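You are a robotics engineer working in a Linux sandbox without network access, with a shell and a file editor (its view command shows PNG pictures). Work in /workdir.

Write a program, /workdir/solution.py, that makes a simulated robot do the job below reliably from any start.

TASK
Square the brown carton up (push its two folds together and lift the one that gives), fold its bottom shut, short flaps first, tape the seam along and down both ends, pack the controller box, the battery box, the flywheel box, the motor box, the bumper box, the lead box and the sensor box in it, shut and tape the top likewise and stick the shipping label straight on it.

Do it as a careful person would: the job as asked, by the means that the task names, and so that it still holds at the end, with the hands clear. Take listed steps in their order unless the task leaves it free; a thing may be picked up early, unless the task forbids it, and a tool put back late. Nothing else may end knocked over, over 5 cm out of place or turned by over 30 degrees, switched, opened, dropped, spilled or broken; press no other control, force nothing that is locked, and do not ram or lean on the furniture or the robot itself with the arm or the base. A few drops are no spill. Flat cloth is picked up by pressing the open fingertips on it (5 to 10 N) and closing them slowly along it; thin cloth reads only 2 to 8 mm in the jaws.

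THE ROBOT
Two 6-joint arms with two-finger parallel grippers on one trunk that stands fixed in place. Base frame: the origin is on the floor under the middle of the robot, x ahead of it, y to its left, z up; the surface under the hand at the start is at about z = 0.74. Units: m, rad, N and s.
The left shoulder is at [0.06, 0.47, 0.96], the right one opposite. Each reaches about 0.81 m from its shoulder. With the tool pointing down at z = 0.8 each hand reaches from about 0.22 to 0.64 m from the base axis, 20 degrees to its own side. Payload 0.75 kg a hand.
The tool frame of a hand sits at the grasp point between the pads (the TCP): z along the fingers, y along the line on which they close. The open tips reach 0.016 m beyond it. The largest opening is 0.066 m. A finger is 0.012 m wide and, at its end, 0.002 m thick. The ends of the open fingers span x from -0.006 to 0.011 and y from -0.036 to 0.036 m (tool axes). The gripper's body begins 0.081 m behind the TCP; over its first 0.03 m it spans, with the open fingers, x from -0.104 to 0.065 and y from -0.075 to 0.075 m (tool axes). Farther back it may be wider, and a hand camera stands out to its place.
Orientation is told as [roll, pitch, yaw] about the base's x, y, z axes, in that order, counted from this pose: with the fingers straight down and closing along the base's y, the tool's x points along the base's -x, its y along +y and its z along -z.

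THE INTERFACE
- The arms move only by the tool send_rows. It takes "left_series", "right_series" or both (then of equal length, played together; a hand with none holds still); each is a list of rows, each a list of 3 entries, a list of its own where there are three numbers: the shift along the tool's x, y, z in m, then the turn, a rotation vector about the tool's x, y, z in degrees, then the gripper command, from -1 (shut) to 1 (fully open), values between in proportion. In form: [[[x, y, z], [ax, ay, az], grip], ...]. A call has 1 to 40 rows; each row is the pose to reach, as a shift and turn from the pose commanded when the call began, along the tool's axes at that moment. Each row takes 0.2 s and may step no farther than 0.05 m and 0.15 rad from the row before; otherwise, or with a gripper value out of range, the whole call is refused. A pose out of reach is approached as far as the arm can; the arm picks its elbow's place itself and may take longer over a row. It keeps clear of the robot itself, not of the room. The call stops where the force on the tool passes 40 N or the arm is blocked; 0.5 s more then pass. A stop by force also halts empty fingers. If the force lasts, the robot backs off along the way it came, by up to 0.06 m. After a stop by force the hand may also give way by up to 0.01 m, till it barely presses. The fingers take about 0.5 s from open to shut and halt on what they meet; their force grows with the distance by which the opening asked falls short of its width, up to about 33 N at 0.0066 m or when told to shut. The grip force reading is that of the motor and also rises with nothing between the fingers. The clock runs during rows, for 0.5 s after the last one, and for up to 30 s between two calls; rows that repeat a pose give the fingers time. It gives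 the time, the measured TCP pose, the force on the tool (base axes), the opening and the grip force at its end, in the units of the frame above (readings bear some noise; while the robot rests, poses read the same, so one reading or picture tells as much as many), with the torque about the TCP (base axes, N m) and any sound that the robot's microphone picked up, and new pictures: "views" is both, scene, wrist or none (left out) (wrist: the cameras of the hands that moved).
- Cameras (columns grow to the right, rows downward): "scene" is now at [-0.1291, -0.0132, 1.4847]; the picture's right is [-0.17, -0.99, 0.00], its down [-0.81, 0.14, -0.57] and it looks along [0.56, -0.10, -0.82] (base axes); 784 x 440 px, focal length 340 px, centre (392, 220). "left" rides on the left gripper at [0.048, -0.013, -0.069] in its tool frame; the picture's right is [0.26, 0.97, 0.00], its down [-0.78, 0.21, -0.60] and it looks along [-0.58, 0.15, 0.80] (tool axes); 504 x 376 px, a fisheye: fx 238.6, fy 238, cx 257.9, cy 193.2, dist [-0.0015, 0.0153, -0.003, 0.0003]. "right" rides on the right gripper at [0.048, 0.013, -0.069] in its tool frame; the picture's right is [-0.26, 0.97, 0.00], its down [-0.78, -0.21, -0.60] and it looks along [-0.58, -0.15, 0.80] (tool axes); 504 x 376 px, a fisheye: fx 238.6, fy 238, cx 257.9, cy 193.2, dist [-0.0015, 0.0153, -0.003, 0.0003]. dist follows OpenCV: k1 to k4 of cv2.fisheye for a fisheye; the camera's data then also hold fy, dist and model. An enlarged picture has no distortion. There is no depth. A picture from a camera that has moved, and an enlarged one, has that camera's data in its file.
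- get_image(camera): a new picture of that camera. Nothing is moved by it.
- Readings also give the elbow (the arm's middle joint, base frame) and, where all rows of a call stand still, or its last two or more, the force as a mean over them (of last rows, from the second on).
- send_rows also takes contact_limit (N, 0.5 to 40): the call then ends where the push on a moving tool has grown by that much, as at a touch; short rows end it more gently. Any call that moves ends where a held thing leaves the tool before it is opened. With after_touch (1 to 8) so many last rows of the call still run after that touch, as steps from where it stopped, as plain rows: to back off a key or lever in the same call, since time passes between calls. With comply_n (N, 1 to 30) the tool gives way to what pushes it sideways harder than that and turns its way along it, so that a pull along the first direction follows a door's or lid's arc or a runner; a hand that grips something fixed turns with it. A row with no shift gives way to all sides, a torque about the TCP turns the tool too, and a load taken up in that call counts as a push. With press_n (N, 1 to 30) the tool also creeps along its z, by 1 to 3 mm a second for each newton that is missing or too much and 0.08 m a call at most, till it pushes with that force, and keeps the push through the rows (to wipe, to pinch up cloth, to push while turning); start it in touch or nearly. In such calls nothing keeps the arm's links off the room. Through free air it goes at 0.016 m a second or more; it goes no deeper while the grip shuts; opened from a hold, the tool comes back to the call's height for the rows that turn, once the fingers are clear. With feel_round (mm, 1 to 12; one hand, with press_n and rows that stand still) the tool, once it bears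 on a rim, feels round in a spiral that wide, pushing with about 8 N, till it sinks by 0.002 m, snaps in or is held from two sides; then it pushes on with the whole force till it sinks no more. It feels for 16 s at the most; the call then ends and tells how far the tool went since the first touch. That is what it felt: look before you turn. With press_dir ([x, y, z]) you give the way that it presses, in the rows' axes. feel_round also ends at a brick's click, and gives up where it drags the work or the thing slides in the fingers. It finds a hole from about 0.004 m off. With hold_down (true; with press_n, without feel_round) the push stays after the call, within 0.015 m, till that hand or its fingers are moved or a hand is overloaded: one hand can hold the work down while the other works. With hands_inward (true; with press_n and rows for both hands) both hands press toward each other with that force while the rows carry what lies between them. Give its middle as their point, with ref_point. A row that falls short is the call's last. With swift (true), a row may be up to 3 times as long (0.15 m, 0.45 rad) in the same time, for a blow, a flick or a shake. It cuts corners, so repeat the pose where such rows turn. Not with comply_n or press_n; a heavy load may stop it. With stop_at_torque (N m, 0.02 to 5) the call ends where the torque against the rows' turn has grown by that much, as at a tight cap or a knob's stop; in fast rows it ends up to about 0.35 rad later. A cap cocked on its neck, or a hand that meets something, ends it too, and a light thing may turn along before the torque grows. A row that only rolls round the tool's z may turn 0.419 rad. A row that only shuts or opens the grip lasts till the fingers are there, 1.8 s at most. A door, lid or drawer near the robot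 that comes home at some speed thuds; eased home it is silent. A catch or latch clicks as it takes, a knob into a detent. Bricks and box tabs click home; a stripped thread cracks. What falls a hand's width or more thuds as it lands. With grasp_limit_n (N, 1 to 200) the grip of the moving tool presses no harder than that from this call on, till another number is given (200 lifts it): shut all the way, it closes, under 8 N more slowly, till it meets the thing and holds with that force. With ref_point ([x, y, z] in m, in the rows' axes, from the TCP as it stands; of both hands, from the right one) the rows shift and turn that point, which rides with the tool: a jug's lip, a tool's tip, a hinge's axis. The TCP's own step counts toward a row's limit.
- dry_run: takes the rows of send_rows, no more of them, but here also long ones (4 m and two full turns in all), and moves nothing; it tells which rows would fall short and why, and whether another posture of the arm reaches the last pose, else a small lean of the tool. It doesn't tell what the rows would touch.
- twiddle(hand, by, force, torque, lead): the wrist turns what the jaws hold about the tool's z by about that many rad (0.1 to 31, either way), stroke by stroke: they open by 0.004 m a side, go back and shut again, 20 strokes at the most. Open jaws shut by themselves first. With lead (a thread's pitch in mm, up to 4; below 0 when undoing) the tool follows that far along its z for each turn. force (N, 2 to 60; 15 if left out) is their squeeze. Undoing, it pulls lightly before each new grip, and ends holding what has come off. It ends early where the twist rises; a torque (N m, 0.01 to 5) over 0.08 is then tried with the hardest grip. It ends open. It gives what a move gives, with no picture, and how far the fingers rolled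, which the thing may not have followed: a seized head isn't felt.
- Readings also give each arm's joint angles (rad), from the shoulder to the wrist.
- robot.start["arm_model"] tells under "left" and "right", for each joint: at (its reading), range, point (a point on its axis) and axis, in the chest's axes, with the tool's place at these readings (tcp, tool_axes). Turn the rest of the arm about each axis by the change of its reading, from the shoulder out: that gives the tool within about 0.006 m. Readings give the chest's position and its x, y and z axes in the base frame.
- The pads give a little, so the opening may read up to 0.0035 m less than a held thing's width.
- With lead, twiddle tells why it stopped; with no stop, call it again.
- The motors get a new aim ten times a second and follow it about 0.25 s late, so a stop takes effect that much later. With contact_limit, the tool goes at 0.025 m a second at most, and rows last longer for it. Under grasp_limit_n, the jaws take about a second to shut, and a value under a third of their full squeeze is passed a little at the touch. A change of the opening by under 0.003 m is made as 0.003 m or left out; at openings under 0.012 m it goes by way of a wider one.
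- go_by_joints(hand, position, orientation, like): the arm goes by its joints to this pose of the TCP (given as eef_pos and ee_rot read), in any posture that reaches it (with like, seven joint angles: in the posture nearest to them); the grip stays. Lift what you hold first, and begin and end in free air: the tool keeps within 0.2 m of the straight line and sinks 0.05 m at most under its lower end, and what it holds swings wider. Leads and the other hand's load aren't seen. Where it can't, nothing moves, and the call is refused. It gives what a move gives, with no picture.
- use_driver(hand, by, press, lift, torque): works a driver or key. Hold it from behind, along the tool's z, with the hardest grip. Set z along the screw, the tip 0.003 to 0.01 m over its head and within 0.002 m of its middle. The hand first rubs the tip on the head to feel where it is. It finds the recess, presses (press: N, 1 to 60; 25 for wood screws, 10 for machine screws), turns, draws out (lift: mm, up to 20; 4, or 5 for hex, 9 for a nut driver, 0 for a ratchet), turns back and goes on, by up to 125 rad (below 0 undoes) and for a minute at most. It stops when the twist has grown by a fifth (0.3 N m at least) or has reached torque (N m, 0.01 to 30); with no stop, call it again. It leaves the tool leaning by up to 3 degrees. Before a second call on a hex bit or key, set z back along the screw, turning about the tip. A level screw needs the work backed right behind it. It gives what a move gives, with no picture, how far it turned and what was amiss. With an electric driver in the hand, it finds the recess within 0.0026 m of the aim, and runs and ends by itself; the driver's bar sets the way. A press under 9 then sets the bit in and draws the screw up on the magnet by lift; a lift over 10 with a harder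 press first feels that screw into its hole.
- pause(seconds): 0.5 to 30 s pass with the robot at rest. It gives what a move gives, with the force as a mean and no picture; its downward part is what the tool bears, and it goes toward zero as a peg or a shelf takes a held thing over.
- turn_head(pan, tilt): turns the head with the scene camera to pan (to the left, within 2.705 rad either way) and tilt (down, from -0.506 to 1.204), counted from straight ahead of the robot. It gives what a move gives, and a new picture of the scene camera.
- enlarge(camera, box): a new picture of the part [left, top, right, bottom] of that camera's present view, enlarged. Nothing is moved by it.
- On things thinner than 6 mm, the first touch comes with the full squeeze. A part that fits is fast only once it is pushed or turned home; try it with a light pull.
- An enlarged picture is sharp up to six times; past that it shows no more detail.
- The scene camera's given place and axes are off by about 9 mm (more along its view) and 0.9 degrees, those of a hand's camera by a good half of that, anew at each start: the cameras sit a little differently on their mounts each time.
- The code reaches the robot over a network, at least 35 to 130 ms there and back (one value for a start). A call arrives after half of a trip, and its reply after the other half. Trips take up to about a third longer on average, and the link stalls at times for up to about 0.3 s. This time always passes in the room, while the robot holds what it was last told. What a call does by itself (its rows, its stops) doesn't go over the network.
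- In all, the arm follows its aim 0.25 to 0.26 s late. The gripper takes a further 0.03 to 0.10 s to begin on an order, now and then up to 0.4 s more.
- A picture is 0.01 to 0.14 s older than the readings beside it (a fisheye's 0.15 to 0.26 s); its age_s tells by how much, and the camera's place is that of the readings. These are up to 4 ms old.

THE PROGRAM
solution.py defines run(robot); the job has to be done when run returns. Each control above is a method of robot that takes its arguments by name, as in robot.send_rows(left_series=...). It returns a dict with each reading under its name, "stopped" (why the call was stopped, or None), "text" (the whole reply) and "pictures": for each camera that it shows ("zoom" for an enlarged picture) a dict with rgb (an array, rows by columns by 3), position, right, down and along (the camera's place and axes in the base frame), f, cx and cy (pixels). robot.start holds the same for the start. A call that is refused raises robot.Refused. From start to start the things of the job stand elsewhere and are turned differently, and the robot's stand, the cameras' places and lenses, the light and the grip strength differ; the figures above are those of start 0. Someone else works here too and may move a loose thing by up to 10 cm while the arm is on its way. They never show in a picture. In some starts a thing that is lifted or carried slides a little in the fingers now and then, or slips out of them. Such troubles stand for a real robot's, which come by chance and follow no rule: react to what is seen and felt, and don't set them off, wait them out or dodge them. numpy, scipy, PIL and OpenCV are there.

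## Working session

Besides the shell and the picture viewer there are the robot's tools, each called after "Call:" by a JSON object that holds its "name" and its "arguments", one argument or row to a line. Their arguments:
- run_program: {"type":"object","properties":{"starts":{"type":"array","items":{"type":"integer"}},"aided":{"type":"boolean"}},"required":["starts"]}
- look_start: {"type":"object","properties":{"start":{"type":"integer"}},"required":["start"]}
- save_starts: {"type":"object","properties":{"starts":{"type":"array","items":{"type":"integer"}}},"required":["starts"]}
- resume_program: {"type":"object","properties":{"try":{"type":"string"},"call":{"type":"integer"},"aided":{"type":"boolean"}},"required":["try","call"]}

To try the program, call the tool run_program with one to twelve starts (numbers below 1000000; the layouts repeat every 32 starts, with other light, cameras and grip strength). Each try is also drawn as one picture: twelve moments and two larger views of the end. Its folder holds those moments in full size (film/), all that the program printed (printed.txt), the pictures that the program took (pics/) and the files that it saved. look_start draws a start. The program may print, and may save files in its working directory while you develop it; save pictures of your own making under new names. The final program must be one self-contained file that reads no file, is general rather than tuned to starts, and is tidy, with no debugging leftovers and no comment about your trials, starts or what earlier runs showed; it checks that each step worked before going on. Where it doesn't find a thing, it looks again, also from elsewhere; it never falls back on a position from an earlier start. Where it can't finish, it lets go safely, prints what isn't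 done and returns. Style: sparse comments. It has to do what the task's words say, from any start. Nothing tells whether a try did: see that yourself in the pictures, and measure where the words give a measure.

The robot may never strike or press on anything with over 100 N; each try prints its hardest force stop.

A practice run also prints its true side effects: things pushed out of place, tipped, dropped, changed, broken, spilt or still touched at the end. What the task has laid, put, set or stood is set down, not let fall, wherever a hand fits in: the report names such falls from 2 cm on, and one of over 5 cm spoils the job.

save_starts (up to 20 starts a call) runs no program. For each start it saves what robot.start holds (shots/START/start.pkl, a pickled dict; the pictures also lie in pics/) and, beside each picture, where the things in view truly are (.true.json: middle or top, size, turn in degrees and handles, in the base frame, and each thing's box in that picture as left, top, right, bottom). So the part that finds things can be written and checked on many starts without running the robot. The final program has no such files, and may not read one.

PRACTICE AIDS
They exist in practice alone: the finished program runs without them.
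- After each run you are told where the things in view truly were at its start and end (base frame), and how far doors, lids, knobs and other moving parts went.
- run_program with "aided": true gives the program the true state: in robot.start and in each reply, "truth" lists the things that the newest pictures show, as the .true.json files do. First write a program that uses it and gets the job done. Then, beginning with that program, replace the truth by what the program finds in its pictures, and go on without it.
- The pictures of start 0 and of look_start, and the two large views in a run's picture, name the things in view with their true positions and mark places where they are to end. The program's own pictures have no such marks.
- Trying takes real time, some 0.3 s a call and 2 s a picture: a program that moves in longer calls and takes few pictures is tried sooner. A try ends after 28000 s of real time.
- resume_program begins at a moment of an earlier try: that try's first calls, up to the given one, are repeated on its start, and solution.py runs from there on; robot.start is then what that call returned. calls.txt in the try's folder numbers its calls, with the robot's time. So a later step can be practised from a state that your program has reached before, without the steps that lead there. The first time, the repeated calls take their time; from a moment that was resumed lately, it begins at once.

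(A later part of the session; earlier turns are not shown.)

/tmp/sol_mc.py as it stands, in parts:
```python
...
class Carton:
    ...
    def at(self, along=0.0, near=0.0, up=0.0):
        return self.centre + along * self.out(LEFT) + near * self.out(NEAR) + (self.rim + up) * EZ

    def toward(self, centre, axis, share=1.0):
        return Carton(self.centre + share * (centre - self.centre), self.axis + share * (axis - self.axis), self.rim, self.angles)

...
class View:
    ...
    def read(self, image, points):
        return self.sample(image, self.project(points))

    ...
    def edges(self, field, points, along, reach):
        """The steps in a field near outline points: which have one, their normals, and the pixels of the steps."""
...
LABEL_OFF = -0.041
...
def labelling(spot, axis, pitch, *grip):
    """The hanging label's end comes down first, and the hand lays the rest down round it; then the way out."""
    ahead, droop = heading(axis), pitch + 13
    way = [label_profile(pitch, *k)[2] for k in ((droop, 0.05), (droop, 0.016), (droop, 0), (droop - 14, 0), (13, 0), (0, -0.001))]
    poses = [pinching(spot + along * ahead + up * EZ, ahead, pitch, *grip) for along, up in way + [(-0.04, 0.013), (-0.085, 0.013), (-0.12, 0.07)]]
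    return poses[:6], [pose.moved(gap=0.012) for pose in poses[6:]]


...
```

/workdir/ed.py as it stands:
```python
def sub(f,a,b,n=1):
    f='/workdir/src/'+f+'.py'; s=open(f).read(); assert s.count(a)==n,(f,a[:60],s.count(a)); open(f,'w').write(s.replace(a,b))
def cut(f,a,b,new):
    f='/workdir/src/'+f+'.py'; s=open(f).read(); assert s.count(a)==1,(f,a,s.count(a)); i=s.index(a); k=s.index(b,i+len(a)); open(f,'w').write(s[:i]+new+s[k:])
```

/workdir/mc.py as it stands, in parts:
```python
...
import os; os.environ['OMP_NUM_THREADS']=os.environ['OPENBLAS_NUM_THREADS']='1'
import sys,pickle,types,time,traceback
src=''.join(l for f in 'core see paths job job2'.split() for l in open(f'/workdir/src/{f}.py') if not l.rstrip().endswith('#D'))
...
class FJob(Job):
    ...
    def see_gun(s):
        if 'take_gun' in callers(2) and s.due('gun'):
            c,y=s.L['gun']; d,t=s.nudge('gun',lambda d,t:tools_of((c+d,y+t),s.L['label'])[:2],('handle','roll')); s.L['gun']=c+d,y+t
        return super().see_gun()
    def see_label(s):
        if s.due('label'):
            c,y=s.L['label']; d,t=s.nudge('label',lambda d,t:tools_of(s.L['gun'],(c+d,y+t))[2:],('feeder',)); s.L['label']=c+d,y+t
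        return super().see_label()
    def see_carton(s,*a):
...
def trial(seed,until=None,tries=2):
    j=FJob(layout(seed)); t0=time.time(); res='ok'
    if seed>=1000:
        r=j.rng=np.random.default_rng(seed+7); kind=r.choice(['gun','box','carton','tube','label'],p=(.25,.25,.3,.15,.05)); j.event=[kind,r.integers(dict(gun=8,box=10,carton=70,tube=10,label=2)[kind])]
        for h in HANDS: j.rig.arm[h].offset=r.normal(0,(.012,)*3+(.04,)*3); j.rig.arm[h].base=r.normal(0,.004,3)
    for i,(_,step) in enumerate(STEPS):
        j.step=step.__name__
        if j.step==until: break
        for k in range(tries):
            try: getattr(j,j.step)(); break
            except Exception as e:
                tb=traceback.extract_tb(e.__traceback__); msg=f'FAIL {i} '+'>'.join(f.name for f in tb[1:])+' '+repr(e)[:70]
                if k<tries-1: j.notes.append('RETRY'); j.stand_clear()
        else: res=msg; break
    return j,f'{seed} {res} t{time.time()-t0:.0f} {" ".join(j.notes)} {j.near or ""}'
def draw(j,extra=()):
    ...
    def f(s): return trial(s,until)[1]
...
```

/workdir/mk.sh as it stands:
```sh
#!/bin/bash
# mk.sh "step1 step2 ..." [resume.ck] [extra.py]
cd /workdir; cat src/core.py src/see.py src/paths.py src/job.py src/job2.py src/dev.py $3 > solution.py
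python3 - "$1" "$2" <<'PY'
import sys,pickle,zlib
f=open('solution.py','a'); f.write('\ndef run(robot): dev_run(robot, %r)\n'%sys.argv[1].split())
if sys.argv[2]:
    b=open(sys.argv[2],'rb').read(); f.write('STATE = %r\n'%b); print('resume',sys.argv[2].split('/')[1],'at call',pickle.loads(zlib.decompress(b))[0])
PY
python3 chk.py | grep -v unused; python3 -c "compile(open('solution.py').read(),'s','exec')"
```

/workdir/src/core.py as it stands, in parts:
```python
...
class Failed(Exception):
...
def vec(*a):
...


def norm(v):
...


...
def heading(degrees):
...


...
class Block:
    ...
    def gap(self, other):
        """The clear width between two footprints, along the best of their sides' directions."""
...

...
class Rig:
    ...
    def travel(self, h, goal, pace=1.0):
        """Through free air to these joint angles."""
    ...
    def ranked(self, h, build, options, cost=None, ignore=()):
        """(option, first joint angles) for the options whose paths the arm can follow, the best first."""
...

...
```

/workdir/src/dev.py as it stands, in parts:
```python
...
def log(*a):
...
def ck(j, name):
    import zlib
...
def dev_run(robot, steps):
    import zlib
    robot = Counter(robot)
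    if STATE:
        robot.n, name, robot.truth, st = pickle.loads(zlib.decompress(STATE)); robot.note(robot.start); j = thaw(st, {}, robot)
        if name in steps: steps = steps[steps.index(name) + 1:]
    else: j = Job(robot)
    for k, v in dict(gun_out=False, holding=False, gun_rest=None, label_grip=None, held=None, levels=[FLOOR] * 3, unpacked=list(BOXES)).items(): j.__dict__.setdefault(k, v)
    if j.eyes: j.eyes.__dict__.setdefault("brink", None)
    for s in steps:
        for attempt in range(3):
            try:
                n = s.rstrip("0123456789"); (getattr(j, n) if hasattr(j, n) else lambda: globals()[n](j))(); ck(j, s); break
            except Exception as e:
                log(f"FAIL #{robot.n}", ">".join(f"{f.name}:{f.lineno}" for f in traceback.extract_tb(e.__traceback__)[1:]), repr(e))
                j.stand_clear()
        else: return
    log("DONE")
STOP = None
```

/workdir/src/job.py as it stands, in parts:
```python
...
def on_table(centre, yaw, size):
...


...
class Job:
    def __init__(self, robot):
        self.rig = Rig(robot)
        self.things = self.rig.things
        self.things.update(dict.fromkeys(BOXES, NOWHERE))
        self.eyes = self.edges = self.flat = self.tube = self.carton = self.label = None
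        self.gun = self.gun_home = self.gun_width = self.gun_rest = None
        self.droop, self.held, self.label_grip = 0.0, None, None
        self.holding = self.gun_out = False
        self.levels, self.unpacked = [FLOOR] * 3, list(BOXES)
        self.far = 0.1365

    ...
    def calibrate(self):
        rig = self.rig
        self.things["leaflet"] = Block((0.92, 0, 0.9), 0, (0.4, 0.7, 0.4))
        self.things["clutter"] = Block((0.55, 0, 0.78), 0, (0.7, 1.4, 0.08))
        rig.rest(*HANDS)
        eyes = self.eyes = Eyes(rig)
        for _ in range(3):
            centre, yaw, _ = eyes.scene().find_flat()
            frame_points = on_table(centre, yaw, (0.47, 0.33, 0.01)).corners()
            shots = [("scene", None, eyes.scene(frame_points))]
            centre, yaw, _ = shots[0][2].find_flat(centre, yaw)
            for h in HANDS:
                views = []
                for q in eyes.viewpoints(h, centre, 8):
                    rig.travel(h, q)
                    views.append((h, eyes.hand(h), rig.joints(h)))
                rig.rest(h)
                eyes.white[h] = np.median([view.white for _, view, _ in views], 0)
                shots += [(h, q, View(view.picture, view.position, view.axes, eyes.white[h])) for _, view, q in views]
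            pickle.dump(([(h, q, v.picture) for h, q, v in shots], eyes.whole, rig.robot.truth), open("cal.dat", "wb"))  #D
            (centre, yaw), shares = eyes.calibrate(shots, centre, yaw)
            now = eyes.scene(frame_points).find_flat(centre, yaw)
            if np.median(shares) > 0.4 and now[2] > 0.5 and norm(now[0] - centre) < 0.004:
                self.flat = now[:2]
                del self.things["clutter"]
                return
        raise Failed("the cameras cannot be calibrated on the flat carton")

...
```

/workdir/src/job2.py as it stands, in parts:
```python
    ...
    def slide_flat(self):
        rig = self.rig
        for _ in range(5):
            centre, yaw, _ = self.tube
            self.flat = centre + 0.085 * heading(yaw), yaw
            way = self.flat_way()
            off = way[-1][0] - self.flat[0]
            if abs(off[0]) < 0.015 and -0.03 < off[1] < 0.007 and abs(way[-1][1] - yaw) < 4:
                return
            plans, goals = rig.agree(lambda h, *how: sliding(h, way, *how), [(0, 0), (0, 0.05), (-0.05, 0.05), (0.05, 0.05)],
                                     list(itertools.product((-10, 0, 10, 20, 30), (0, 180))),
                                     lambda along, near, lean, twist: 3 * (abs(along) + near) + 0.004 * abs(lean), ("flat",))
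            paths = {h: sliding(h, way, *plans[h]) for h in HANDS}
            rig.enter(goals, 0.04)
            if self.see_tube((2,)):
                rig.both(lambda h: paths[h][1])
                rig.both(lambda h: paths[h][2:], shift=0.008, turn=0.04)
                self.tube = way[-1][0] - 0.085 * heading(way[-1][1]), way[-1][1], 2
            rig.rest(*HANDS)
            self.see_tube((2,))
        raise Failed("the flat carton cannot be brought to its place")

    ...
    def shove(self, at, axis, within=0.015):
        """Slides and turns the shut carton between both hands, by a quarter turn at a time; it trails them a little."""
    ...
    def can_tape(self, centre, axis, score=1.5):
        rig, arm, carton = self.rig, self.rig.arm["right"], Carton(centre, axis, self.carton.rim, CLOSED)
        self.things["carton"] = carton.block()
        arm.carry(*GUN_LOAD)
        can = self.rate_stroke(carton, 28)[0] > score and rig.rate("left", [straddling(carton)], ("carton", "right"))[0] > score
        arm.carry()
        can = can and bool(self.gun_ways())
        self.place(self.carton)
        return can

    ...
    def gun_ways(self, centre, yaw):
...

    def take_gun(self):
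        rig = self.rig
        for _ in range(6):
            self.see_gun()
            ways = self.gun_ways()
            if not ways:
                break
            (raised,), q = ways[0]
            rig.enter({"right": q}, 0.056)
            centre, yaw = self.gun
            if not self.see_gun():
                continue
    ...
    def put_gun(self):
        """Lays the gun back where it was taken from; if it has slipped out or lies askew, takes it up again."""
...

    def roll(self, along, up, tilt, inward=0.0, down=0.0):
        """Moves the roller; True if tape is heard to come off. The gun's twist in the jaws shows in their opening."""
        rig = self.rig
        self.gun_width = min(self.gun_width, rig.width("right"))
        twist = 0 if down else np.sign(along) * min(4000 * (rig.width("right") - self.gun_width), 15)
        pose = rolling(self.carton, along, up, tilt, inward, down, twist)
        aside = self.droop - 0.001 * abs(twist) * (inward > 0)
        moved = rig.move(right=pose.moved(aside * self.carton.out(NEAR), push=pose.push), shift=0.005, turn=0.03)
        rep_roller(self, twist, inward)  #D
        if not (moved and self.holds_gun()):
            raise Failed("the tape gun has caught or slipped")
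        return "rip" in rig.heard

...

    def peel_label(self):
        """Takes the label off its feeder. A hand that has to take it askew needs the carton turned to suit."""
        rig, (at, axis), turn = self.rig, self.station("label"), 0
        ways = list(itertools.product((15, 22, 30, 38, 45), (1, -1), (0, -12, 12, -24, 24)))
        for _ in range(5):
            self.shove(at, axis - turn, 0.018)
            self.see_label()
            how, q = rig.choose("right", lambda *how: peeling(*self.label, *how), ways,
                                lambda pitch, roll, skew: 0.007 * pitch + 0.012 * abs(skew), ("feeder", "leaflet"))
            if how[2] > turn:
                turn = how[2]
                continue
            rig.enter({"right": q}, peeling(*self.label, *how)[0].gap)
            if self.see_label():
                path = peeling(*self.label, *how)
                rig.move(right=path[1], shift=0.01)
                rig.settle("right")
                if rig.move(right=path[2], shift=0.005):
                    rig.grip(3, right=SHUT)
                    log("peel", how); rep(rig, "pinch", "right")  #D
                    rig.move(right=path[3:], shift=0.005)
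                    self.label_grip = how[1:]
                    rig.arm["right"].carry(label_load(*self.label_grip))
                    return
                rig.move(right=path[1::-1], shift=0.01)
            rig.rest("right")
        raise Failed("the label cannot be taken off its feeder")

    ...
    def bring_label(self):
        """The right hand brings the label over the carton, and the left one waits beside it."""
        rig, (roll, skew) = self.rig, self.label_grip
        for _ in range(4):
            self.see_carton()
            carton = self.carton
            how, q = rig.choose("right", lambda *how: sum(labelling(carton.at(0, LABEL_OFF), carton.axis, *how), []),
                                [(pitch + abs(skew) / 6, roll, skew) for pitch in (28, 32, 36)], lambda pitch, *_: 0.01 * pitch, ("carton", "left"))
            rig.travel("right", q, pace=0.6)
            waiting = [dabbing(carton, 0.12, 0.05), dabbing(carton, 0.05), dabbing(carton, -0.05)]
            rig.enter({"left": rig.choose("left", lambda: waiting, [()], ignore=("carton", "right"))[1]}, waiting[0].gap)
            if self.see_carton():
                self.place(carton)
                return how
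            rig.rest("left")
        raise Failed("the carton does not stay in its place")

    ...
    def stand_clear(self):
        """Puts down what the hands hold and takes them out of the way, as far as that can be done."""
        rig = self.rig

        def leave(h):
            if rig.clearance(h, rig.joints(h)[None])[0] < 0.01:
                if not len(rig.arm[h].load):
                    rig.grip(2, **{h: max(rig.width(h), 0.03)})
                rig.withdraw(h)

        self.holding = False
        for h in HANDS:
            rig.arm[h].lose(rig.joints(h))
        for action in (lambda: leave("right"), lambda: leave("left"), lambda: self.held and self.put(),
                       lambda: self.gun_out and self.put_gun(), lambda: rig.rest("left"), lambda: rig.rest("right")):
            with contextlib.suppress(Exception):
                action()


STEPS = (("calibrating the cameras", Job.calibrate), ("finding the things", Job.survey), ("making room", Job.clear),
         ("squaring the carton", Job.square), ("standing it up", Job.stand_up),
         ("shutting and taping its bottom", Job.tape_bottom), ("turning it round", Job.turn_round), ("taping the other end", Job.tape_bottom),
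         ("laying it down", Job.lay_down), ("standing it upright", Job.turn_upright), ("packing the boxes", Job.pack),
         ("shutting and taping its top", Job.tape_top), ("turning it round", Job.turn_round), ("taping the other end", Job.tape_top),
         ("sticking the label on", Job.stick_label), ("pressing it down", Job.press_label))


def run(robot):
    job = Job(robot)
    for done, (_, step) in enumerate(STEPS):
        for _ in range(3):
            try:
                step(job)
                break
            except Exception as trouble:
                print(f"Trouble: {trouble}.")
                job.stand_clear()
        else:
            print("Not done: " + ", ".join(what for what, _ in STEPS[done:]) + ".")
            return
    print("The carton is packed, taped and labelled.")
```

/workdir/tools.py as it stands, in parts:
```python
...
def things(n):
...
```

```bash
cd /workdir && sed -n 560,650p src/job2.py
```

```text
                    self.roll(*place)
                rig.settle("right", within=0.003, tries=2)
                for place in seam:
                    self.roll(*place, down=force)
                for place in away:
                    self.roll(*place)
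                return True
        for place in before[::-1]:
            self.roll(*place)
        return False

    def see_seam(self):
        """Which twelfths of the seam have tape on them, from its right end on; tape shows that the flaps are shut."""
        if self.see_flaps() < 50:
            return np.zeros(12, bool)
        carton = self.carton
        view = self.eyes.scene(Block(carton.at(), 0, (0.4, 0.4, 0.16)).corners())
        seam = view.stripe(np.array([carton.at(along) for along in np.linspace(-0.108, 0.108, 12)]), carton.out(LEFT), carton.out(NEAR))
        log("seam", seam.round(2))  #D
        top = cuboid(np.linspace(-0.07, 0.07, 11), (-0.055, -0.035, -0.016, 0.016, 0.035), (0,))
        seam = (seam > 0.15) & (seam < 0.9) & view.all_card(np.array([carton.at(*point) for point in top]))
        if seam.sum() > 2:
            self.place(Carton(carton.centre, carton.axis, carton.rim, CLOSED))
        return seam

    def taped(self, depth):
        """Whether tape is to be seen down the right end and along the seam to its middle."""
        if not self.see_seam()[:6].all():
            return False
        carton = self.carton
        points = np.array([carton.at(-0.124, 0, -down) for down in (0.008, 0.026, depth)])
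        end = self.eyes.peer("right", points[1], carton.out(LEFT) - 0.8 * EZ).stripe(points, EZ, carton.out(NEAR))
        self.rig.rest("right")
        log("taped", end.round(2))  #D
        return end.min() > 0.085

    def hold_taped(self):
        """Puts the left hand back on flaps that tape keeps shut."""
        rig = self.rig
        for _ in range(4):
            self.bring_to_tape()
            path = [straddling(self.carton, 0.06), straddling(self.carton, 0.01)]
            rig.enter({"left": rig.choose("left", lambda: path, [()], ignore=("carton",))[1]}, OPEN)
            if self.see_carton():
                rig.move(left=path[1], shift=0.01)
                return
            rig.rest("left")
        raise Failed("the carton does not stay in its place")

    def tape_half(self, shut):
        """Shuts the flaps, holds them, and tapes the right end and half the seam; once more if the strip is faulty."""
        rig = self.rig
        if self.gun_out:
            self.put_gun()
        for force, depth in ((6, 0.044), (8, 0.044), (6, 0.03), (9, 0.03), (7, 0.03), (7, 0.03)):
            if not self.holding:
                self.hold_taped() if self.see_seam().sum() > 2 else shut()
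                self.holding = True
            if self.can_tape(self.carton.centre, self.carton.axis):
                self.take_gun()
                try:
                    untouched = self.holding and rig.bear("left", straddling(self.carton), 23) and not self.roll_strip(force)
                except Failed:
                    log("  roll_tape", traceback.format_exc()[-60:])  #D
                    untouched = False
                    rig.move(right=rig.aim("right").moved(0.03 * EZ + 0.02 * unit(rig.aim("right").p - self.carton.at())), shift=0.01)
                self.put_gun()
                if untouched and self.see_carton():
                    continue
            self.unhand()
            if self.taped(depth):
                return
        raise Failed("the tape does not cover the seam and the end")

    def tape_bottom(self):
        self.tape_half(self.close_bottom)

    def tape_top(self):
        self.tape_half(self.close_top)

    def turn_round(self):
        """The gun cannot press on the left end hard enough, so the ends change places for a second, overlapping strip."""
        at, axis = self.taping_station()
        self.shove(at, axis - 180)

    # -------------------------------------------------------------- packing

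    def lay_down(self):
        """Lays the carton on its side, with its open top toward the robot."""
        rig, (at, axis) = self.rig, self.station("turn")
        for _ in range(4):
```

```bash
cd /workdir && grep -n "def note_gun" -A14 src/job.py && grep -n "def tools" -A4 src/job.py && cat > /tmp/e1.py <<'EOF'
from ed import *
sub('job2','self.gun_ways()','self.gun_ways(*self.gun)',3)
sub('job2','''    def roll(self, along, up, tilt''','''    def lay_gun_aside(self):
        """Makes room where the gun hems the carton in."""
        if self.gun_origin or self.label_grip:
            return
        self.see_gun()
        centre, yaw = self.gun
        others = [self.things[name] for name in ("feeder", *self.unpacked)]
        for spot in (centre + vec(x, -0.11, 0) for x in (0, 0.02, -0.02, -0.04)):
            room = on_table(spot + 0.09 * heading(yaw), yaw, (0.31, 0.13, 0))
            if spot[1] > self.edges[1] - 1.2 and all(room.gap(other) > 0.005 for other in others) and self.gun_ways(spot, yaw):
                self.take_gun()
                self.gun_origin, self.gun_home = self.gun_home, (spot, yaw)
                return self.put_gun()

    def return_gun(self):
        if self.gun_origin:
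            if not self.gun_out:
                self.take_gun()
            self.gun_home = self.gun_origin
            self.put_gun()
            self.gun_origin = None

    def roll(self, along, up, tilt''')
sub('job','self.gun = self.gun_home = self.gun_width = self.gun_rest = None','self.gun = self.gun_home = self.gun_origin = self.gun_width = self.gun_rest = None')
sub('job','self.holding = self.gun_out = False','self.holding = self.gun_out = self.cramped = False')
sub('dev','dict(gun_out=False,','dict(gun_origin=None, cramped=False, gun_out=False,')
sub('job2','''    def peel_label(self):''','''    def label_ways(self, carton, roll, skew):
        return self.rig.ranked("right", lambda *how: sum(labelling(carton.at(0, LABEL_OFF), carton.axis, *how), []),
                               [(pitch + abs(skew) / 6, roll, skew) for pitch in (28, 32, 36)], lambda pitch, *_: 0.01 * pitch, ("carton", "left"))

    def peel_label(self):''')
sub('job2','''        for _ in range(5):
            self.shove(at, axis - turn, 0.018)''','''        for _ in range(6):
            self.shove(at, axis - turn, 0.018)''')
sub('job2','''            if how[2] > turn:
                turn = how[2]
                continue
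''','''            if not self.label_ways(self.carton.toward(self.carton.centre, self.carton.axis + 3), *how[1:]):
                turn = max(turn + 10, how[2])
                continue
''')
cut('job2','''        rig, (roll, skew) = self.rig, self.label_grip
''','''            rig.travel("right", q, pace=0.6)''','''        rig = self.rig
        for _ in range(4):
            self.see_carton()
            carton = self.carton
            ways = self.label_ways(carton, *self.label_grip)
            if not ways:
                raise Failed("the label cannot be brought over the carton")
            how, q = ways[0]
''')
sub('job2','''            with contextlib.suppress(Exception):
                action()
''','''            with contextlib.suppress(Exception):
                action()

    def attempt(self, step):
        """Does a step, starting it afresh after a trouble; True if it got done."""
        self.cramped = False
        for tries in range(4):
            try:
                if self.cramped and tries > 1:
                    self.lay_gun_aside()
                step(self)
                return True
            except Exception as trouble:
                log(f"FAIL #{self.rig.robot.n}", ">".join(f"{f.name}:{f.lineno}" for f in traceback.extract_tb(trouble.__traceback__)[1:]), repr(trouble))  #D
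                print(f"Trouble: {trouble}.")
                self.cramped = isinstance(trouble, Cramped)
                self.stand_clear()
        return False
''')
sub('job2','''("pressing it down", Job.press_label))''','''("pressing it down", Job.press_label), ("laying the tape gun back", Job.return_gun))''')
cut('job2','''        for _ in range(3):
            try:
                step(job)''','''    print("The carton is packed''','''        if not job.attempt(step):
            left = [what for what, _ in STEPS[done:]]
            if len(left) > 1 and job.attempt(Job.return_gun):
                left.pop()
            print(f"Not done: {', '.join(left)}.")
            return
''')
cut('dev','''        for attempt in range(3):''','''    log("DONE")''','''        n = s.rstrip("0123456789")
        if not j.attempt(getattr(Job, n) if hasattr(Job, n) else globals()[n]): return
        ck(j, s)
''')
s=open('mc.py').read()
a=s.index("        for k in range(tries):"); b=s.index("    return j,f'{seed}")
s=s[:a]+'''        def go(job):
            try: getattr(job,job.step)()
            except Exception as e:
                tb=traceback.extract_tb(e.__traceback__); job.msg=f'FAIL {i} '+'>'.join(f.name for f in tb[1:])+' '+repr(e)[:70]; job.notes.append('RETRY'); raise
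        with contextlib.redirect_stdout(io.StringIO()): ok=j.attempt(go)
        if not ok: res=j.msg; break
'''+s[b:]
s=s.replace("import sys,pickle","import io,sys,pickle").replace("    def see_label(s):","""    def put_gun(s):
        if norm(s.L['gun'][0]-s.gun_home[0])>.05: s.notes.append('ASIDE')
        s.L['gun']=s.gun_home; super().put_gun()
    def see_label(s):""")
open('mc.py','w').write(s)
EOF
PYTHONPATH=. python3 /tmp/e1.py && time python3 mc.py '[1001,1045,1097,1135,1211,1216,1234,1241,1271,1272,1285,1289,1309,77,102,28,31]' | cut -c1-260
```

```text
148:    def note_gun(self, view):
149-        centre, yaw, share = view.find_gun()
150-        if share > 0.4:
151-            self.gun = centre, yaw
152-            self.things["handle"] = on_table(centre, yaw, (0.13, 0.024, 0.046))
153-            self.things["roll"] = on_table(centre + rot_z(rad(yaw)) @ vec(0.155, 0.013, 0), yaw, (0.175, 0.115, 0.06))
154-        return share > 0.4
155-
156-    def note_fallen_gun(self, view):
157-        centre, yaw, share, rest = view.find_fallen_gun()
158-        if share > 0.27:
159-            self.gun, self.gun_rest = (centre, wrap(yaw, 360)), rest
160-            handle, *others = fallen_gun(*rest)
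161-            for name, piece in (("handle", handle), ("roll", np.vstack(others))):
162-                low, high = piece.min(0) * (1, 1, 0), piece.max(0)
105:    def tools(self):
106-        return [self.things[k] for k in ("handle", "roll", "feeder") if k in self.things]
107-
108-    def floor_at(self, point):
109-        return TABLE + 0.011 * ("flat" in self.things and self.things["flat"].distance(vec(*point[:2], TABLE + 0.005)) < 0)
1001 ok t6 conl buml <gun@tape_bottom[0.05,0.01]> RETRY RETRY ASIDE ASIDE 
1045 ok t10 batl conl flyl <flywheel@clear[-0.03,0.04]> flyl senr senl motr motl buml 
1097 ok t8 leal batl buml RETRY RETRY <gun@square[0.04,-0.01]> ASIDE ASIDE 
1135 FAIL 5 tape_bottom>tape_half>close_bottom>bring_to_tape>taping_station Cramped('there is no room for taping the carton') t17 batl motr motl <gun@tape_bottom[-0.06,0.01]> RETRY RETRY RETRY 
1211 ok t11 buml senl batl motr motl rake-fly flyl <carton@turn_round[0.04,-0.05]> 
1216 FAIL 13 tape_top>tape_half>hold_taped>bring_to_tape>taping_station Cramped('there is no room for taping the carton') t22 conl senr senl flyl flyl batr batl <gun@tape_top[-0.06,0.03]> RETRY RETRY RETRY 
1234 ok t8 buml leal <carton@tape_top[-0.03,0.05]> 
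1241 ok t7 flyl batl <gun@tape_top[-0.06,0.01]> 
1271 ok t9 motl conl batl flyr flyl senl <carton@turn_round[-0.03,-0.05]> 
1272 FAIL 14 stick_label>bring_label Failed('the label cannot be brought over the carton') t10 flyl senr senl leal leal <carton@stick_label[0.07,0.05]> RETRY RETRY RETRY RETRY 
1285 ok t9 conl buml batr batl <carton@tape_bottom[0.0,0.05]> RETRY flyl 
1289 FAIL 11 tape_top>tape_half>close_top>bring_to_tape>taping_station Cramped('there is no room for taping the carton') t10 batl <gun@tape_top[-0.1,-0.02]> RETRY RETRY RETRY RETRY 
1309 ok t9 flyl conl senl batr batl <carton@turn_round[-0.07,0.03]> 
77 ok t7 leal leal 
102 ok t8 flyl leal leal 
28 ok t10 flyl batl lear leal conl conl batl 
31 ok t8 conl motl leal 
real	1m26.558s
user	2m42.558s
sys	0m0.517s
```

```bash
cd /workdir && ./mk.sh "$(cat ALL)" && cp -r src old/src_129
```

```text
undefined self top
```

Call:
{"name": "run_program", "arguments": {
  "starts": [26,29,31,28,30],
  "aided": true
}}

```text
start 26: the program ran to its end; ended at 1969 s after 991 calls; force stops 0; side effects: none; picture: runs/129_start26/film.png
truly, at the start (base frame, m): brown carton middle [0.354, 0.021, 0.742], turned -85.0 degrees; controller box middle [0.487, 0.222, 0.752], turned -86.0 degrees; brown carton inside top [0.31, 0.017, 0.828], turned -85.0 degrees; battery box middle [0.536, 0.445, 0.756], turned 109.0 degrees; flywheel box middle [0.588, -0.041, 0.75], turned -57.0 degrees; motor box middle [0.334, 0.335, 0.759], turned 46.0 degrees; bumper box middle [0.353, 0.248, 0.754], turned -108.0 degrees; lead box middle [0.587, 0.11, 0.753], turned 27.0 degrees; sensor box middle [0.611, 0.297, 0.751], turned -77.0 degrees; shipping label middle [0.73, -0.216, 0.815], turned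 -94.0 degrees; brown carton back wall middle [0.368, -0.149, 0.752], turned to 178.0 degrees (shut 90.0, open 0.0); brown carton left wall middle [0.351, 0.056, 0.749], turned to 2.0 degrees (shut 90.0, open 0.0); brown carton back bottom flap middle [0.274, -0.156, 0.752], turned to 0.0 degrees (shut 90.0, open 0.0); brown carton front bottom flap middle [0.261, 0.013, 0.742], turned to 0.0 degrees (shut 90.0, open 0.0); brown carton back top flap middle [0.461, -0.141, 0.752], turned to 0.0 degrees (shut 90.0, open 0.0); brown carton left bottom flap middle [0.262, 0.048, 0.749], turned to 0.0 degrees (shut 90.0, open 0.0)
truly, at the end (base frame, m): brown carton middle [0.445, 0.004, 0.792], turned -64.0 degrees; controller box middle [0.336, 0.033, 0.759], turned 115.0 degrees; brown carton inside top [0.367, -0.033, 0.748], turned -64.0 degrees; battery box middle [0.335, 0.032, 0.787], turned -64.0 degrees; flywheel box middle [0.367, -0.033, 0.753], turned 26.0 degrees; motor box middle [0.367, -0.031, 0.782], turned -153.0 degrees; bumper box middle [0.399, -0.1, 0.761], turned -64.0 degrees; lead box middle [0.399, -0.099, 0.788], turned 117.0 degrees; sensor box middle [0.368, -0.034, 0.812], turned 26.0 degrees; shipping label middle [0.4, -0.01, 0.845], turned 26.0 degrees; red tape gun middle [0.492, -0.338, 0.769], turned 18.0 degrees
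truly, parts that move: brown carton back wall turns from 90 (shut) to 0 (open) degrees: 178 at the start, 45 to 178 on the way, 88.1 at the end; brown carton left wall turns from 90 (shut) to 0 (open) degrees: 2 at the start, 2 to 135 on the way, 91.9 at the end; brown carton back bottom flap turns from 90 (shut) to 0 (open) degrees: 0 at the start, 0 to 90.4 on the way, 90 at the end; brown carton front bottom flap turns from 90 (shut) to 0 (open) degrees: 0 at the start, -0.1 to 90.4 on the way, 90 at the end; brown carton back top flap turns from 90 (shut) to 0 (open) degrees: 0 at the start, -0.6 to 90.3 on the way, 89.9 at the end; brown carton left bottom flap turns from 90 (shut) to 0 (open) degrees: 0 at the start, -0.5 to 153.5 on the way, 89.7 at the end; brown carton left top flap turns from 90 (shut) to 0 (open) degrees: 0 at the start, -0.5 to 104 on the way, 89.9 at the end; brown carton front top flap turns from 90 (shut) to 0 (open) degrees: 0 at the start, -0.3 to 90.3 on the way, 90.2 at the end

start 29: the program ran to its end; ended at 1904 s after 942 calls; force stops 0; side effects: none; picture: runs/129_start29/film.png
truly, at the start (base frame, m): brown carton middle [0.39, 0.072, 0.742], turned -91.0 degrees; controller box middle [0.445, 0.28, 0.752], turned 17.0 degrees; brown carton inside top [0.346, 0.072, 0.828], turned -91.0 degrees; battery box middle [0.325, 0.366, 0.756], turned 116.0 degrees; flywheel box middle [0.602, 0.137, 0.75], turned 10.0 degrees; motor box middle [0.284, 0.25, 0.759], turned -170.0 degrees; bumper box middle [0.635, 0.327, 0.754], turned 57.0 degrees; lead box middle [0.578, -0.069, 0.753], turned -67.0 degrees; sensor box middle [0.449, 0.404, 0.751], turned 156.0 degrees; shipping label middle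 [0.708, -0.23, 0.815], turned -106.0 degrees; brown carton back wall middle [0.387, -0.098, 0.752], turned to 178.0 degrees (shut 90.0, open 0.0); brown carton back bottom flap middle [0.293, -0.097, 0.752], turned to 0.0 degrees (shut 90.0, open 0.0); brown carton back top flap middle [0.481, -0.1, 0.752], turned to 0.0 degrees (shut 90.0, open 0.0); brown carton front bottom flap middle [0.296, 0.073, 0.742], turned to 0.0 degrees (shut 90.0, open 0.0); brown carton left bottom flap middle [0.301, 0.108, 0.749], turned to 0.0 degrees (shut 90.0, open 0.0); brown carton left wall middle [0.391, 0.107, 0.749], turned to 2.0 degrees (shut 90.0, open 0.0)
truly, at the end (base frame, m): brown carton middle [0.454, 0.003, 0.792], turned -65.0 degrees; controller box middle [0.339, 0.034, 0.759], turned 117.0 degrees; brown carton inside top [0.375, -0.034, 0.748], turned -65.0 degrees; battery box middle [0.341, 0.034, 0.787], turned -65.0 degrees; flywheel box middle [0.376, -0.038, 0.753], turned 24.0 degrees; motor box middle [0.374, -0.036, 0.782], turned 115.0 degrees; bumper box middle [0.403, -0.096, 0.761], turned -65.0 degrees; lead box middle [0.405, -0.101, 0.788], turned -64.0 degrees; sensor box middle [0.373, -0.037, 0.812], turned -155.0 degrees; shipping label middle [0.414, -0.015, 0.845], turned 24.0 degrees; red tape gun middle [0.466, -0.387, 0.769], turned 19.0 degrees
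truly, parts that move: brown carton back wall turns from 90 (shut) to 0 (open) degrees: 178 at the start, 45 to 178 on the way, 88 at the end; brown carton back bottom flap turns from 90 (shut) to 0 (open) degrees: 0 at the start, -0.4 to 90.3 on the way, 90 at the end; brown carton back top flap turns from 90 (shut) to 0 (open) degrees: 0 at the start, -0.7 to 90.3 on the way, 89.9 at the end; brown carton front bottom flap turns from 90 (shut) to 0 (open) degrees: 0 at the start, -0.2 to 90.4 on the way, 90 at the end; brown carton left bottom flap turns from 90 (shut) to 0 (open) degrees: 0 at the start, 0 to 152.5 on the way, 89.7 at the end; brown carton left wall turns from 90 (shut) to 0 (open) degrees: 2 at the start, 2 to 93.6 on the way, 92 at the end; brown carton left top flap turns from 90 (shut) to 0 (open) degrees: 0 at the start, -0.6 to 105 on the way, 89.9 at the end; brown carton front top flap turns from 90 (shut) to 0 (open) degrees: 0 at the start, -0.9 to 90.3 on the way, 90.2 at the end

start 31: the program ran to its end; ended at 2902 s after 1432 calls; force stops 13, the hardest at 55 N; side effects: none; picture: runs/129_start31/film.png
truly, at the start (base frame, m): brown carton middle [0.436, 0.087, 0.742], turned -87.0 degrees; controller box middle [0.411, 0.301, 0.752], turned -19.0 degrees; brown carton inside top [0.391, 0.085, 0.828], turned -87.0 degrees; battery box middle [0.343, 0.427, 0.756], turned -164.0 degrees; flywheel box middle [0.581, 0.361, 0.75], turned -9.0 degrees; motor box middle [0.315, 0.278, 0.759], turned 2.0 degrees; bumper box middle [0.619, 0.232, 0.754], turned 150.0 degrees; lead box middle [0.636, 0.078, 0.753], turned -40.0 degrees; sensor box middle [0.464, 0.411, 0.751], turned -108.0 degrees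; shipping label middle [0.657, -0.202, 0.815], turned -76.0 degrees; brown carton back bottom flap middle [0.35, -0.088, 0.752], turned to 0.0 degrees (shut 90.0, open 0.0); brown carton back wall middle [0.444, -0.083, 0.752], turned to 178.0 degrees (shut 90.0, open 0.0); brown carton front bottom flap middle [0.342, 0.082, 0.742], turned to 0.0 degrees (shut 90.0, open 0.0); brown carton left bottom flap middle [0.344, 0.117, 0.749], turned to 0.0 degrees (shut 90.0, open 0.0); brown carton left wall middle [0.434, 0.122, 0.749], turned to 2.0 degrees (shut 90.0, open 0.0); brown carton back top flap middle [0.538, -0.078, 0.752], turned to 0.0 degrees (shut 90.0, open 0.0)
truly, at the end (base frame, m): brown carton middle [0.451, 0.003, 0.792], turned -63.0 degrees; controller box middle [0.336, 0.032, 0.759], turned -65.0 degrees; brown carton inside top [0.374, -0.036, 0.748], turned -63.0 degrees; battery box middle [0.338, 0.029, 0.787], turned -64.0 degrees; flywheel box middle [0.372, -0.041, 0.753], turned 117.0 degrees; motor box middle [0.373, -0.04, 0.782], turned -153.0 degrees; bumper box middle [0.406, -0.105, 0.761], turned 117.0 degrees; lead box middle [0.405, -0.105, 0.788], turned -62.0 degrees; sensor box middle [0.374, -0.04, 0.812], turned 27.0 degrees; shipping label middle [0.409, -0.014, 0.845], turned 27.0 degrees; red tape gun middle [0.419, -0.301, 0.769], turned -1.0 degrees
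truly, parts that move: brown carton back bottom flap turns from 90 (shut) to 0 (open) degrees: 0 at the start, -0.8 to 90.4 on the way, 90 at the end; brown carton back wall turns from 90 (shut) to 0 (open) degrees: 178 at the start, 45 to 178 on the way, 88.1 at the end; brown carton front bottom flap turns from 90 (shut) to 0 (open) degrees: 0 at the start, 0 to 90.4 on the way, 90 at the end; brown carton left bottom flap turns from 90 (shut) to 0 (open) degrees: 0 at the start, -1.2 to 153.8 on the way, 89.7 at the end; brown carton left wall turns from 90 (shut) to 0 (open) degrees: 2 at the start, 2 to 135 on the way, 91.9 at the end; brown carton back top flap turns from 90 (shut) to 0 (open) degrees: 0 at the start, -0.2 to 90.3 on the way, 90 at the end; brown carton left top flap turns from 90 (shut) to 0 (open) degrees: 0 at the start, -0.8 to 102.5 on the way, 89.9 at the end; brown carton front top flap turns from 90 (shut) to 0 (open) degrees: 0 at the start, -0.6 to 90.3 on the way, 90.2 at the end
Trouble: the flat carton cannot be brought to its place.

start 28: the program ran to its end; ended at 2084 s after 1015 calls; force stops 0; side effects: none; picture: runs/129_start28/film.png
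truly, at the start (base frame, m): brown carton middle [0.369, -0.042, 0.742], turned -84.0 degrees; controller box middle [0.64, 0.081, 0.752], turned -69.0 degrees; brown carton inside top [0.325, -0.046, 0.828], turned -84.0 degrees; battery box middle [0.514, 0.128, 0.756], turned 137.0 degrees; flywheel box middle [0.413, 0.227, 0.75], turned 33.0 degrees; motor box middle [0.465, 0.354, 0.759], turned -173.0 degrees; bumper box middle [0.569, 0.286, 0.754], turned 107.0 degrees; lead box middle [0.586, -0.096, 0.753], turned -88.0 degrees; sensor box middle [0.299, 0.215, 0.751], turned -72.0 degrees; shipping label middle [0.705, -0.376, 0.815], turned -85.0 degrees; brown carton back wall middle [0.388, -0.21, 0.752], turned to 178.0 degrees (shut 90.0, open 0.0); brown carton back bottom flap middle [0.295, -0.221, 0.752], turned to 0.0 degrees (shut 90.0, open 0.0); brown carton front bottom flap middle [0.276, -0.052, 0.742], turned to 0.0 degrees (shut 90.0, open 0.0); brown carton left wall middle [0.366, -0.007, 0.749], turned to 2.0 degrees (shut 90.0, open 0.0); brown carton left bottom flap middle [0.276, -0.017, 0.749], turned to 0.0 degrees (shut 90.0, open 0.0); brown carton back top flap middle [0.481, -0.2, 0.752], turned to 0.0 degrees (shut 90.0, open 0.0)
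truly, at the end (base frame, m): brown carton middle [0.455, 0.003, 0.792], turned -64.0 degrees; controller box middle [0.344, 0.034, 0.759], turned 115.0 degrees; brown carton inside top [0.377, -0.035, 0.748], turned -64.0 degrees; battery box middle [0.342, 0.033, 0.787], turned -65.0 degrees; flywheel box middle [0.376, -0.036, 0.753], turned 115.0 degrees; motor box middle [0.377, -0.038, 0.782], turned -65.0 degrees; bumper box middle [0.408, -0.101, 0.761], turned 115.0 degrees; lead box middle [0.407, -0.098, 0.788], turned 115.0 degrees; sensor box middle [0.376, -0.034, 0.812], turned 27.0 degrees; shipping label middle [0.411, -0.015, 0.845], turned 25.0 degrees; red tape gun middle [0.442, -0.437, 0.769], turned 12.0 degrees
truly, parts that move: brown carton back wall turns from 90 (shut) to 0 (open) degrees: 178 at the start, 45 to 178 on the way, 88 at the end; brown carton back bottom flap turns from 90 (shut) to 0 (open) degrees: 0 at the start, -0.7 to 90.4 on the way, 90 at the end; brown carton front bottom flap turns from 90 (shut) to 0 (open) degrees: 0 at the start, -0.1 to 90.4 on the way, 90 at the end; brown carton left wall turns from 90 (shut) to 0 (open) degrees: 2 at the start, 2 to 95.7 on the way, 92 at the end; brown carton left bottom flap turns from 90 (shut) to 0 (open) degrees: 0 at the start, -0.1 to 154.1 on the way, 89.7 at the end; brown carton back top flap turns from 90 (shut) to 0 (open) degrees: 0 at the start, -0.3 to 90.3 on the way, 89.9 at the end; brown carton left top flap turns from 90 (shut) to 0 (open) degrees: 0 at the start, -1.2 to 102.6 on the way, 89.9 at the end; brown carton front top flap turns from 90 (shut) to 0 (open) degrees: 0 at the start, -0.1 to 90.3 on the way, 90.1 at the end

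start 30: the program ran to its end; ended at 2134 s after 1094 calls; force stops 0; side effects: none; picture: runs/129_start30/film.png
truly, at the start (base frame, m): brown carton middle [0.378, -0.008, 0.742], turned -75.0 degrees; controller box middle [0.397, 0.246, 0.752], turned 104.0 degrees; brown carton inside top [0.335, -0.019, 0.828], turned -75.0 degrees; battery box middle [0.302, 0.368, 0.756], turned -69.0 degrees; flywheel box middle [0.518, 0.182, 0.75], turned 3.0 degrees; motor box middle [0.63, 0.084, 0.759], turned -172.0 degrees; bumper box middle [0.625, 0.194, 0.754], turned -87.0 degrees; lead box middle [0.596, -0.044, 0.753], turned 35.0 degrees; sensor box middle [0.517, 0.337, 0.751], turned 160.0 degrees; shipping label middle [0.67, -0.338, 0.815], turned -108.0 degrees; brown carton left top flap middle [0.456, 0.05, 0.749], turned to 0.0 degrees (shut 90.0, open 0.0); brown carton left wall middle [0.369, 0.026, 0.749], turned to 2.0 degrees (shut 90.0, open 0.0); brown carton front top flap middle [0.469, 0.017, 0.742], turned to 0.0 degrees (shut 90.0, open 0.0); brown carton left bottom flap middle [0.282, 0.003, 0.749], turned to 0.0 degrees (shut 90.0, open 0.0); brown carton front bottom flap middle [0.288, -0.032, 0.742], turned to 0.0 degrees (shut 90.0, open 0.0); brown carton back bottom flap middle [0.332, -0.196, 0.752], turned to 0.0 degrees (shut 90.0, open 0.0)
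truly, at the end (base frame, m): brown carton middle [0.449, 0.005, 0.792], turned -63.0 degrees; controller box middle [0.337, 0.037, 0.759], turned -63.0 degrees; brown carton inside top [0.372, -0.034, 0.748], turned -63.0 degrees; battery box middle [0.336, 0.033, 0.787], turned 116.0 degrees; flywheel box middle [0.373, -0.037, 0.753], turned -64.0 degrees; motor box middle [0.37, -0.033, 0.782], turned 116.0 degrees; bumper box middle [0.405, -0.1, 0.761], turned -63.0 degrees; lead box middle [0.403, -0.097, 0.788], turned 116.0 degrees; sensor box middle [0.372, -0.035, 0.812], turned -154.0 degrees; shipping label middle [0.409, -0.01, 0.845], turned 26.0 degrees; red tape gun middle [0.409, -0.363, 0.769], turned 7.0 degrees
truly, parts that move: brown carton left top flap turns from 90 (shut) to 0 (open) degrees: 0 at the start, -0.2 to 109 on the way, 89.9 at the end; brown carton left wall turns from 90 (shut) to 0 (open) degrees: 2 at the start, 2 to 135 on the way, 92 at the end; brown carton front top flap turns from 90 (shut) to 0 (open) degrees: 0 at the start, -0.5 to 90.3 on the way, 90.1 at the end; brown carton left bottom flap turns from 90 (shut) to 0 (open) degrees: 0 at the start, -1.1 to 150.7 on the way, 89.7 at the end; brown carton front bottom flap turns from 90 (shut) to 0 (open) degrees: 0 at the start, 0 to 90.4 on the way, 90 at the end; brown carton back bottom flap turns from 90 (shut) to 0 (open) degrees: 0 at the start, -0.6 to 90.3 on the way, 90 at the end; brown carton back wall turns from 90 (shut) to 0 (open) degrees: 178 at the start, 45 to 178 on the way, 88 at the end; brown carton back top flap turns from 90 (shut) to 0 (open) degrees: 0 at the start, -0.2 to 90.3 on the way, 89.9 at the end
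```

```bash
cd /workdir; cut -c1-170 runs/129_start31/log.txt | grep -v "^   see\|squeeze \|grasp" | sed -n 1,75p
```

```text
cal res 0.11 [0.86 0.75 0.59 0.64 0.85 0.77 0.81 0.61 0.76 0.76 0.79 0.63 0.78 0.79 0.88 0.89 0.66]
CK calibrate #62 t=180
survey con[8. 1.]-0 bat[7. 1.]1 fly[8. 1.]-1 mot[7. 1.]0 bum[8. 3.]1 lea[10.  2.]-1 sen[8. 2.]-3 gun[10.  6.]1 label[4. 3.]-0 [0.25 0.65]
CK survey #67 t=180
shift controller left (0, 0, 0) [0.343 0.57  0.752] 0
   lowered -4 [-1. -0. -4.]
shift motor left (270, 0, 0) [0.448 0.57  0.759] 0
   lowered -4 [ 0. -3. -5.]
survey con[7. 0.]-0 bat[7. 1.]1 fly[8. 1.]-1 mot[8. 1.]3 bum[8. 3.]1 lea[10.  2.]-1 sen[8. 2.]-3 gun[10.  6.]1 label[8. 3.]-0 [0.25 0.65]
CK clear #114 t=267
   tube [0.441 0.09 ] -87 shear 2 share 0.99 err [5. 2.] 0 2.0 2.0
agree 1.88 {'left': (0, 0, 0, 0), 'right': (0, 0, 0, 0)}
   tube [0.441 0.09 ] -87 shear 2 share 0.97 err [5. 2.] 0 2.0 2.0
   tube [0.377 0.104] -92 shear 2 share 1.00 err [2. 2.] 0 2.0 2.0
agree 1.74 {'left': (np.float64(0.18),), 'right': (np.float64(0.18),)}
   tube [0.377 0.104] -92 shear 2 share 0.98 err [2. 2.] 0 2.0 2.0
touch left -0.8 [-0.    -0.001 -0.005] [-13.5   7.7  18.6]
touch right 0.7 [ 0.002  0.001 -0.005] [-4.5 -3.6 14.7]
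   #143 send_rows STOP stopped in row 7 (left hand): the force on the tool passed its limit at 40 N (the readings are from after the stop); the
   #150 send_rows STOP stopped in row 25 (left hand): the force on the tool passed its limit at 43 N (the readings are from after the stop); th
   T back wall=178
   #151 send_rows STOP stopped in row 14 (right hand): the force on the tool passed its limit at 40 N (the readings are from after the stop); t
   T back wall=178
bent #154 t=357 r tip[ 0.371 -0.089  0.853] e[ 1.  4. 11.] r[ 1. -1.  0.] F[-2. -4.  1.] w0.0
   tube [0.413 0.018] -89 shear 2 share 0.60 err [ 14. -12.] 4 2.0 2.0
agree 1.88 {'left': (0, 0, 0, 0), 'right': (0, 0, 0, 0)}
   tube [0.413 0.018] -89 shear 2 share 0.60 err [ 14. -13.] 4 2.0 2.0
   #167 send_rows STOP stopped in row 2 (right hand): the force on the tool passed its limit at 46 N (the readings are from after the stop); th
   tube [0.421 0.025] -88 shear 2 share 0.59 err [ 14. -12.] 4 2.0 2.0
agree 1.88 {'left': (0, 0, 0, 0), 'right': (0, 0, 0, 0)}
   tube [0.421 0.024] -88 shear 2 share 0.59 err [ 14. -12.] 4 2.0 2.0
   #178 send_rows STOP stopped in row 2 (right hand): the force on the tool passed its limit at 46 N (the readings are from after the stop); th
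   tube [0.43  0.029] -87 shear 2 share 0.59 err [ 14. -12.] 5 2.0 2.0
agree 1.88 {'left': (0, 0, 0, 0), 'right': (0, 0, 0, 0)}
   tube [0.43  0.029] -87 shear 2 share 0.63 err [ 14. -12.] 5 2.0 2.0
   #189 send_rows STOP stopped in row 3 (right hand): the force on the tool passed its limit at 55 N (the readings are from after the stop); th
   tube [0.436 0.034] -86 shear 2 share 0.60 err [ 14. -12.] 5 2.0 2.0
agree 1.88 {'left': (0, 0, 0, 0), 'right': (0, 0, 0, 0)}
   tube [0.436 0.034] -86 shear 2 share 0.63 err [ 14. -12.] 5 2.0 2.0
   #200 send_rows STOP stopped in row 3 (right hand): the force on the tool passed its limit at 50 N (the readings are from after the stop); th
   tube [0.443 0.037] -86 shear 2 share 0.60 err [ 15. -12.] 4 2.0 2.0
agree 1.88 {'left': (0, 0, 0, 0), 'right': (0, 0, 0, 0)}
   tube [0.443 0.037] -86 shear 2 share 0.63 err [ 15. -12.] 4 2.0 2.0
   #211 send_rows STOP stopped in row 2 (right hand): the force on the tool passed its limit at 48 N (the readings are from after the stop); th
   tube [0.442 0.046] -89 shear 2 share 0.97 err [5. 3.] 0 2.0 2.0
FAIL #216 square:1773>slide_flat:1737 Failed('the flat carton cannot be brought to its place')
   tube [0.441 0.046] -89 shear 2 share 0.98 err [4. 3.] 0 2.0 2.0
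agree 1.88 {'left': (0, 0, 0, 0), 'right': (0, 0, 0, 0)}
   tube [0.442 0.046] -89 shear 2 share 0.97 err [5. 3.] 0 2.0 2.0
   tube [0.375 0.104] -92 shear 2 share 0.99 err [3. 3.] 0 2.0 2.0
agree 1.75 {'left': (np.float64(0.18),), 'right': (np.float64(0.18),)}
   tube [0.375 0.104] -92 shear 2 share 0.99 err [3. 3.] 0 2.0 2.0
touch left -0.3 [-0.002  0.002 -0.006] [-13.8  10.6  20.6]
touch right -0.2 [ 0.001  0.001 -0.007] [-7.5 -6.7 18.5]
   #248 send_rows STOP stopped in row 6 (left hand): the force on the tool passed its limit at 41 N (the readings are from after the stop); the
   #254 send_rows STOP stopped in row 3 (left hand): the force on the tool passed its limit at 40 N (the readings are from after the stop); the
   T back wall=178
   T back wall=178
bent #258 t=600 r tip[ 0.371 -0.087  0.845] e[2. 5. 3.] r[ 1. -1. -0.] F[-2. -5.  1.] w0.0
   tube [0.377 0.102] -92 shear 2 share 1.00 err [2. 3.] 1 2.0 2.0
agree 1.74 {'left': (np.float64(0.18),), 'right': (np.float64(0.18),)}
   tube [0.377 0.102] -92 shear 2 share 0.98 err [2. 3.] 1 2.0 2.0
touch left 0.6 [-0.001 -0.    -0.007] [-12.3   8.8  19.2]
touch right -0.0 [-0.001  0.001 -0.007] [-9.2 -9.  19.7]
   #291 send_rows STOP stopped in row 1 (left hand): the force on the tool passed its limit at 44 N (the readings are from after the stop); the
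   tube [0.381 0.102] -93 shear 2 share 1.00 err [3. 3.] 0 2.0 2.0
agree 1.74 {'left': (np.float64(0.195),), 'right': (np.float64(0.195),)}
   tube [0.381 0.102] -92 shear 2 share 1.00 err [3. 3.] 1 2.0 2.0
touch left -0.1 [-0.002 -0.001 -0.006] [-11.5   9.7  16.7]
touch right -0.2 [-0.002 -0.001 -0.007] [-4.  -4.1 17.7]
   #323 send_rows STOP stopped in row 1 (left hand): the force on the tool passed its limit at 40 N (the readings are from after the stop); the
   tube [0.386 0.104] -93 shear 2 share 1.00 err [5. 3.] 0 2.0 2.0
agree 1.73 {'left': (np.float64(0.195),), 'right': (np.float64(0.195),)}
   tube [0.385 0.104] -93 shear 2 share 1.00 err [4. 3.] 0 2.0 2.0
touch left -0.4 [-0.003  0.001 -0.006] [-9.   6.2 15. ]
```

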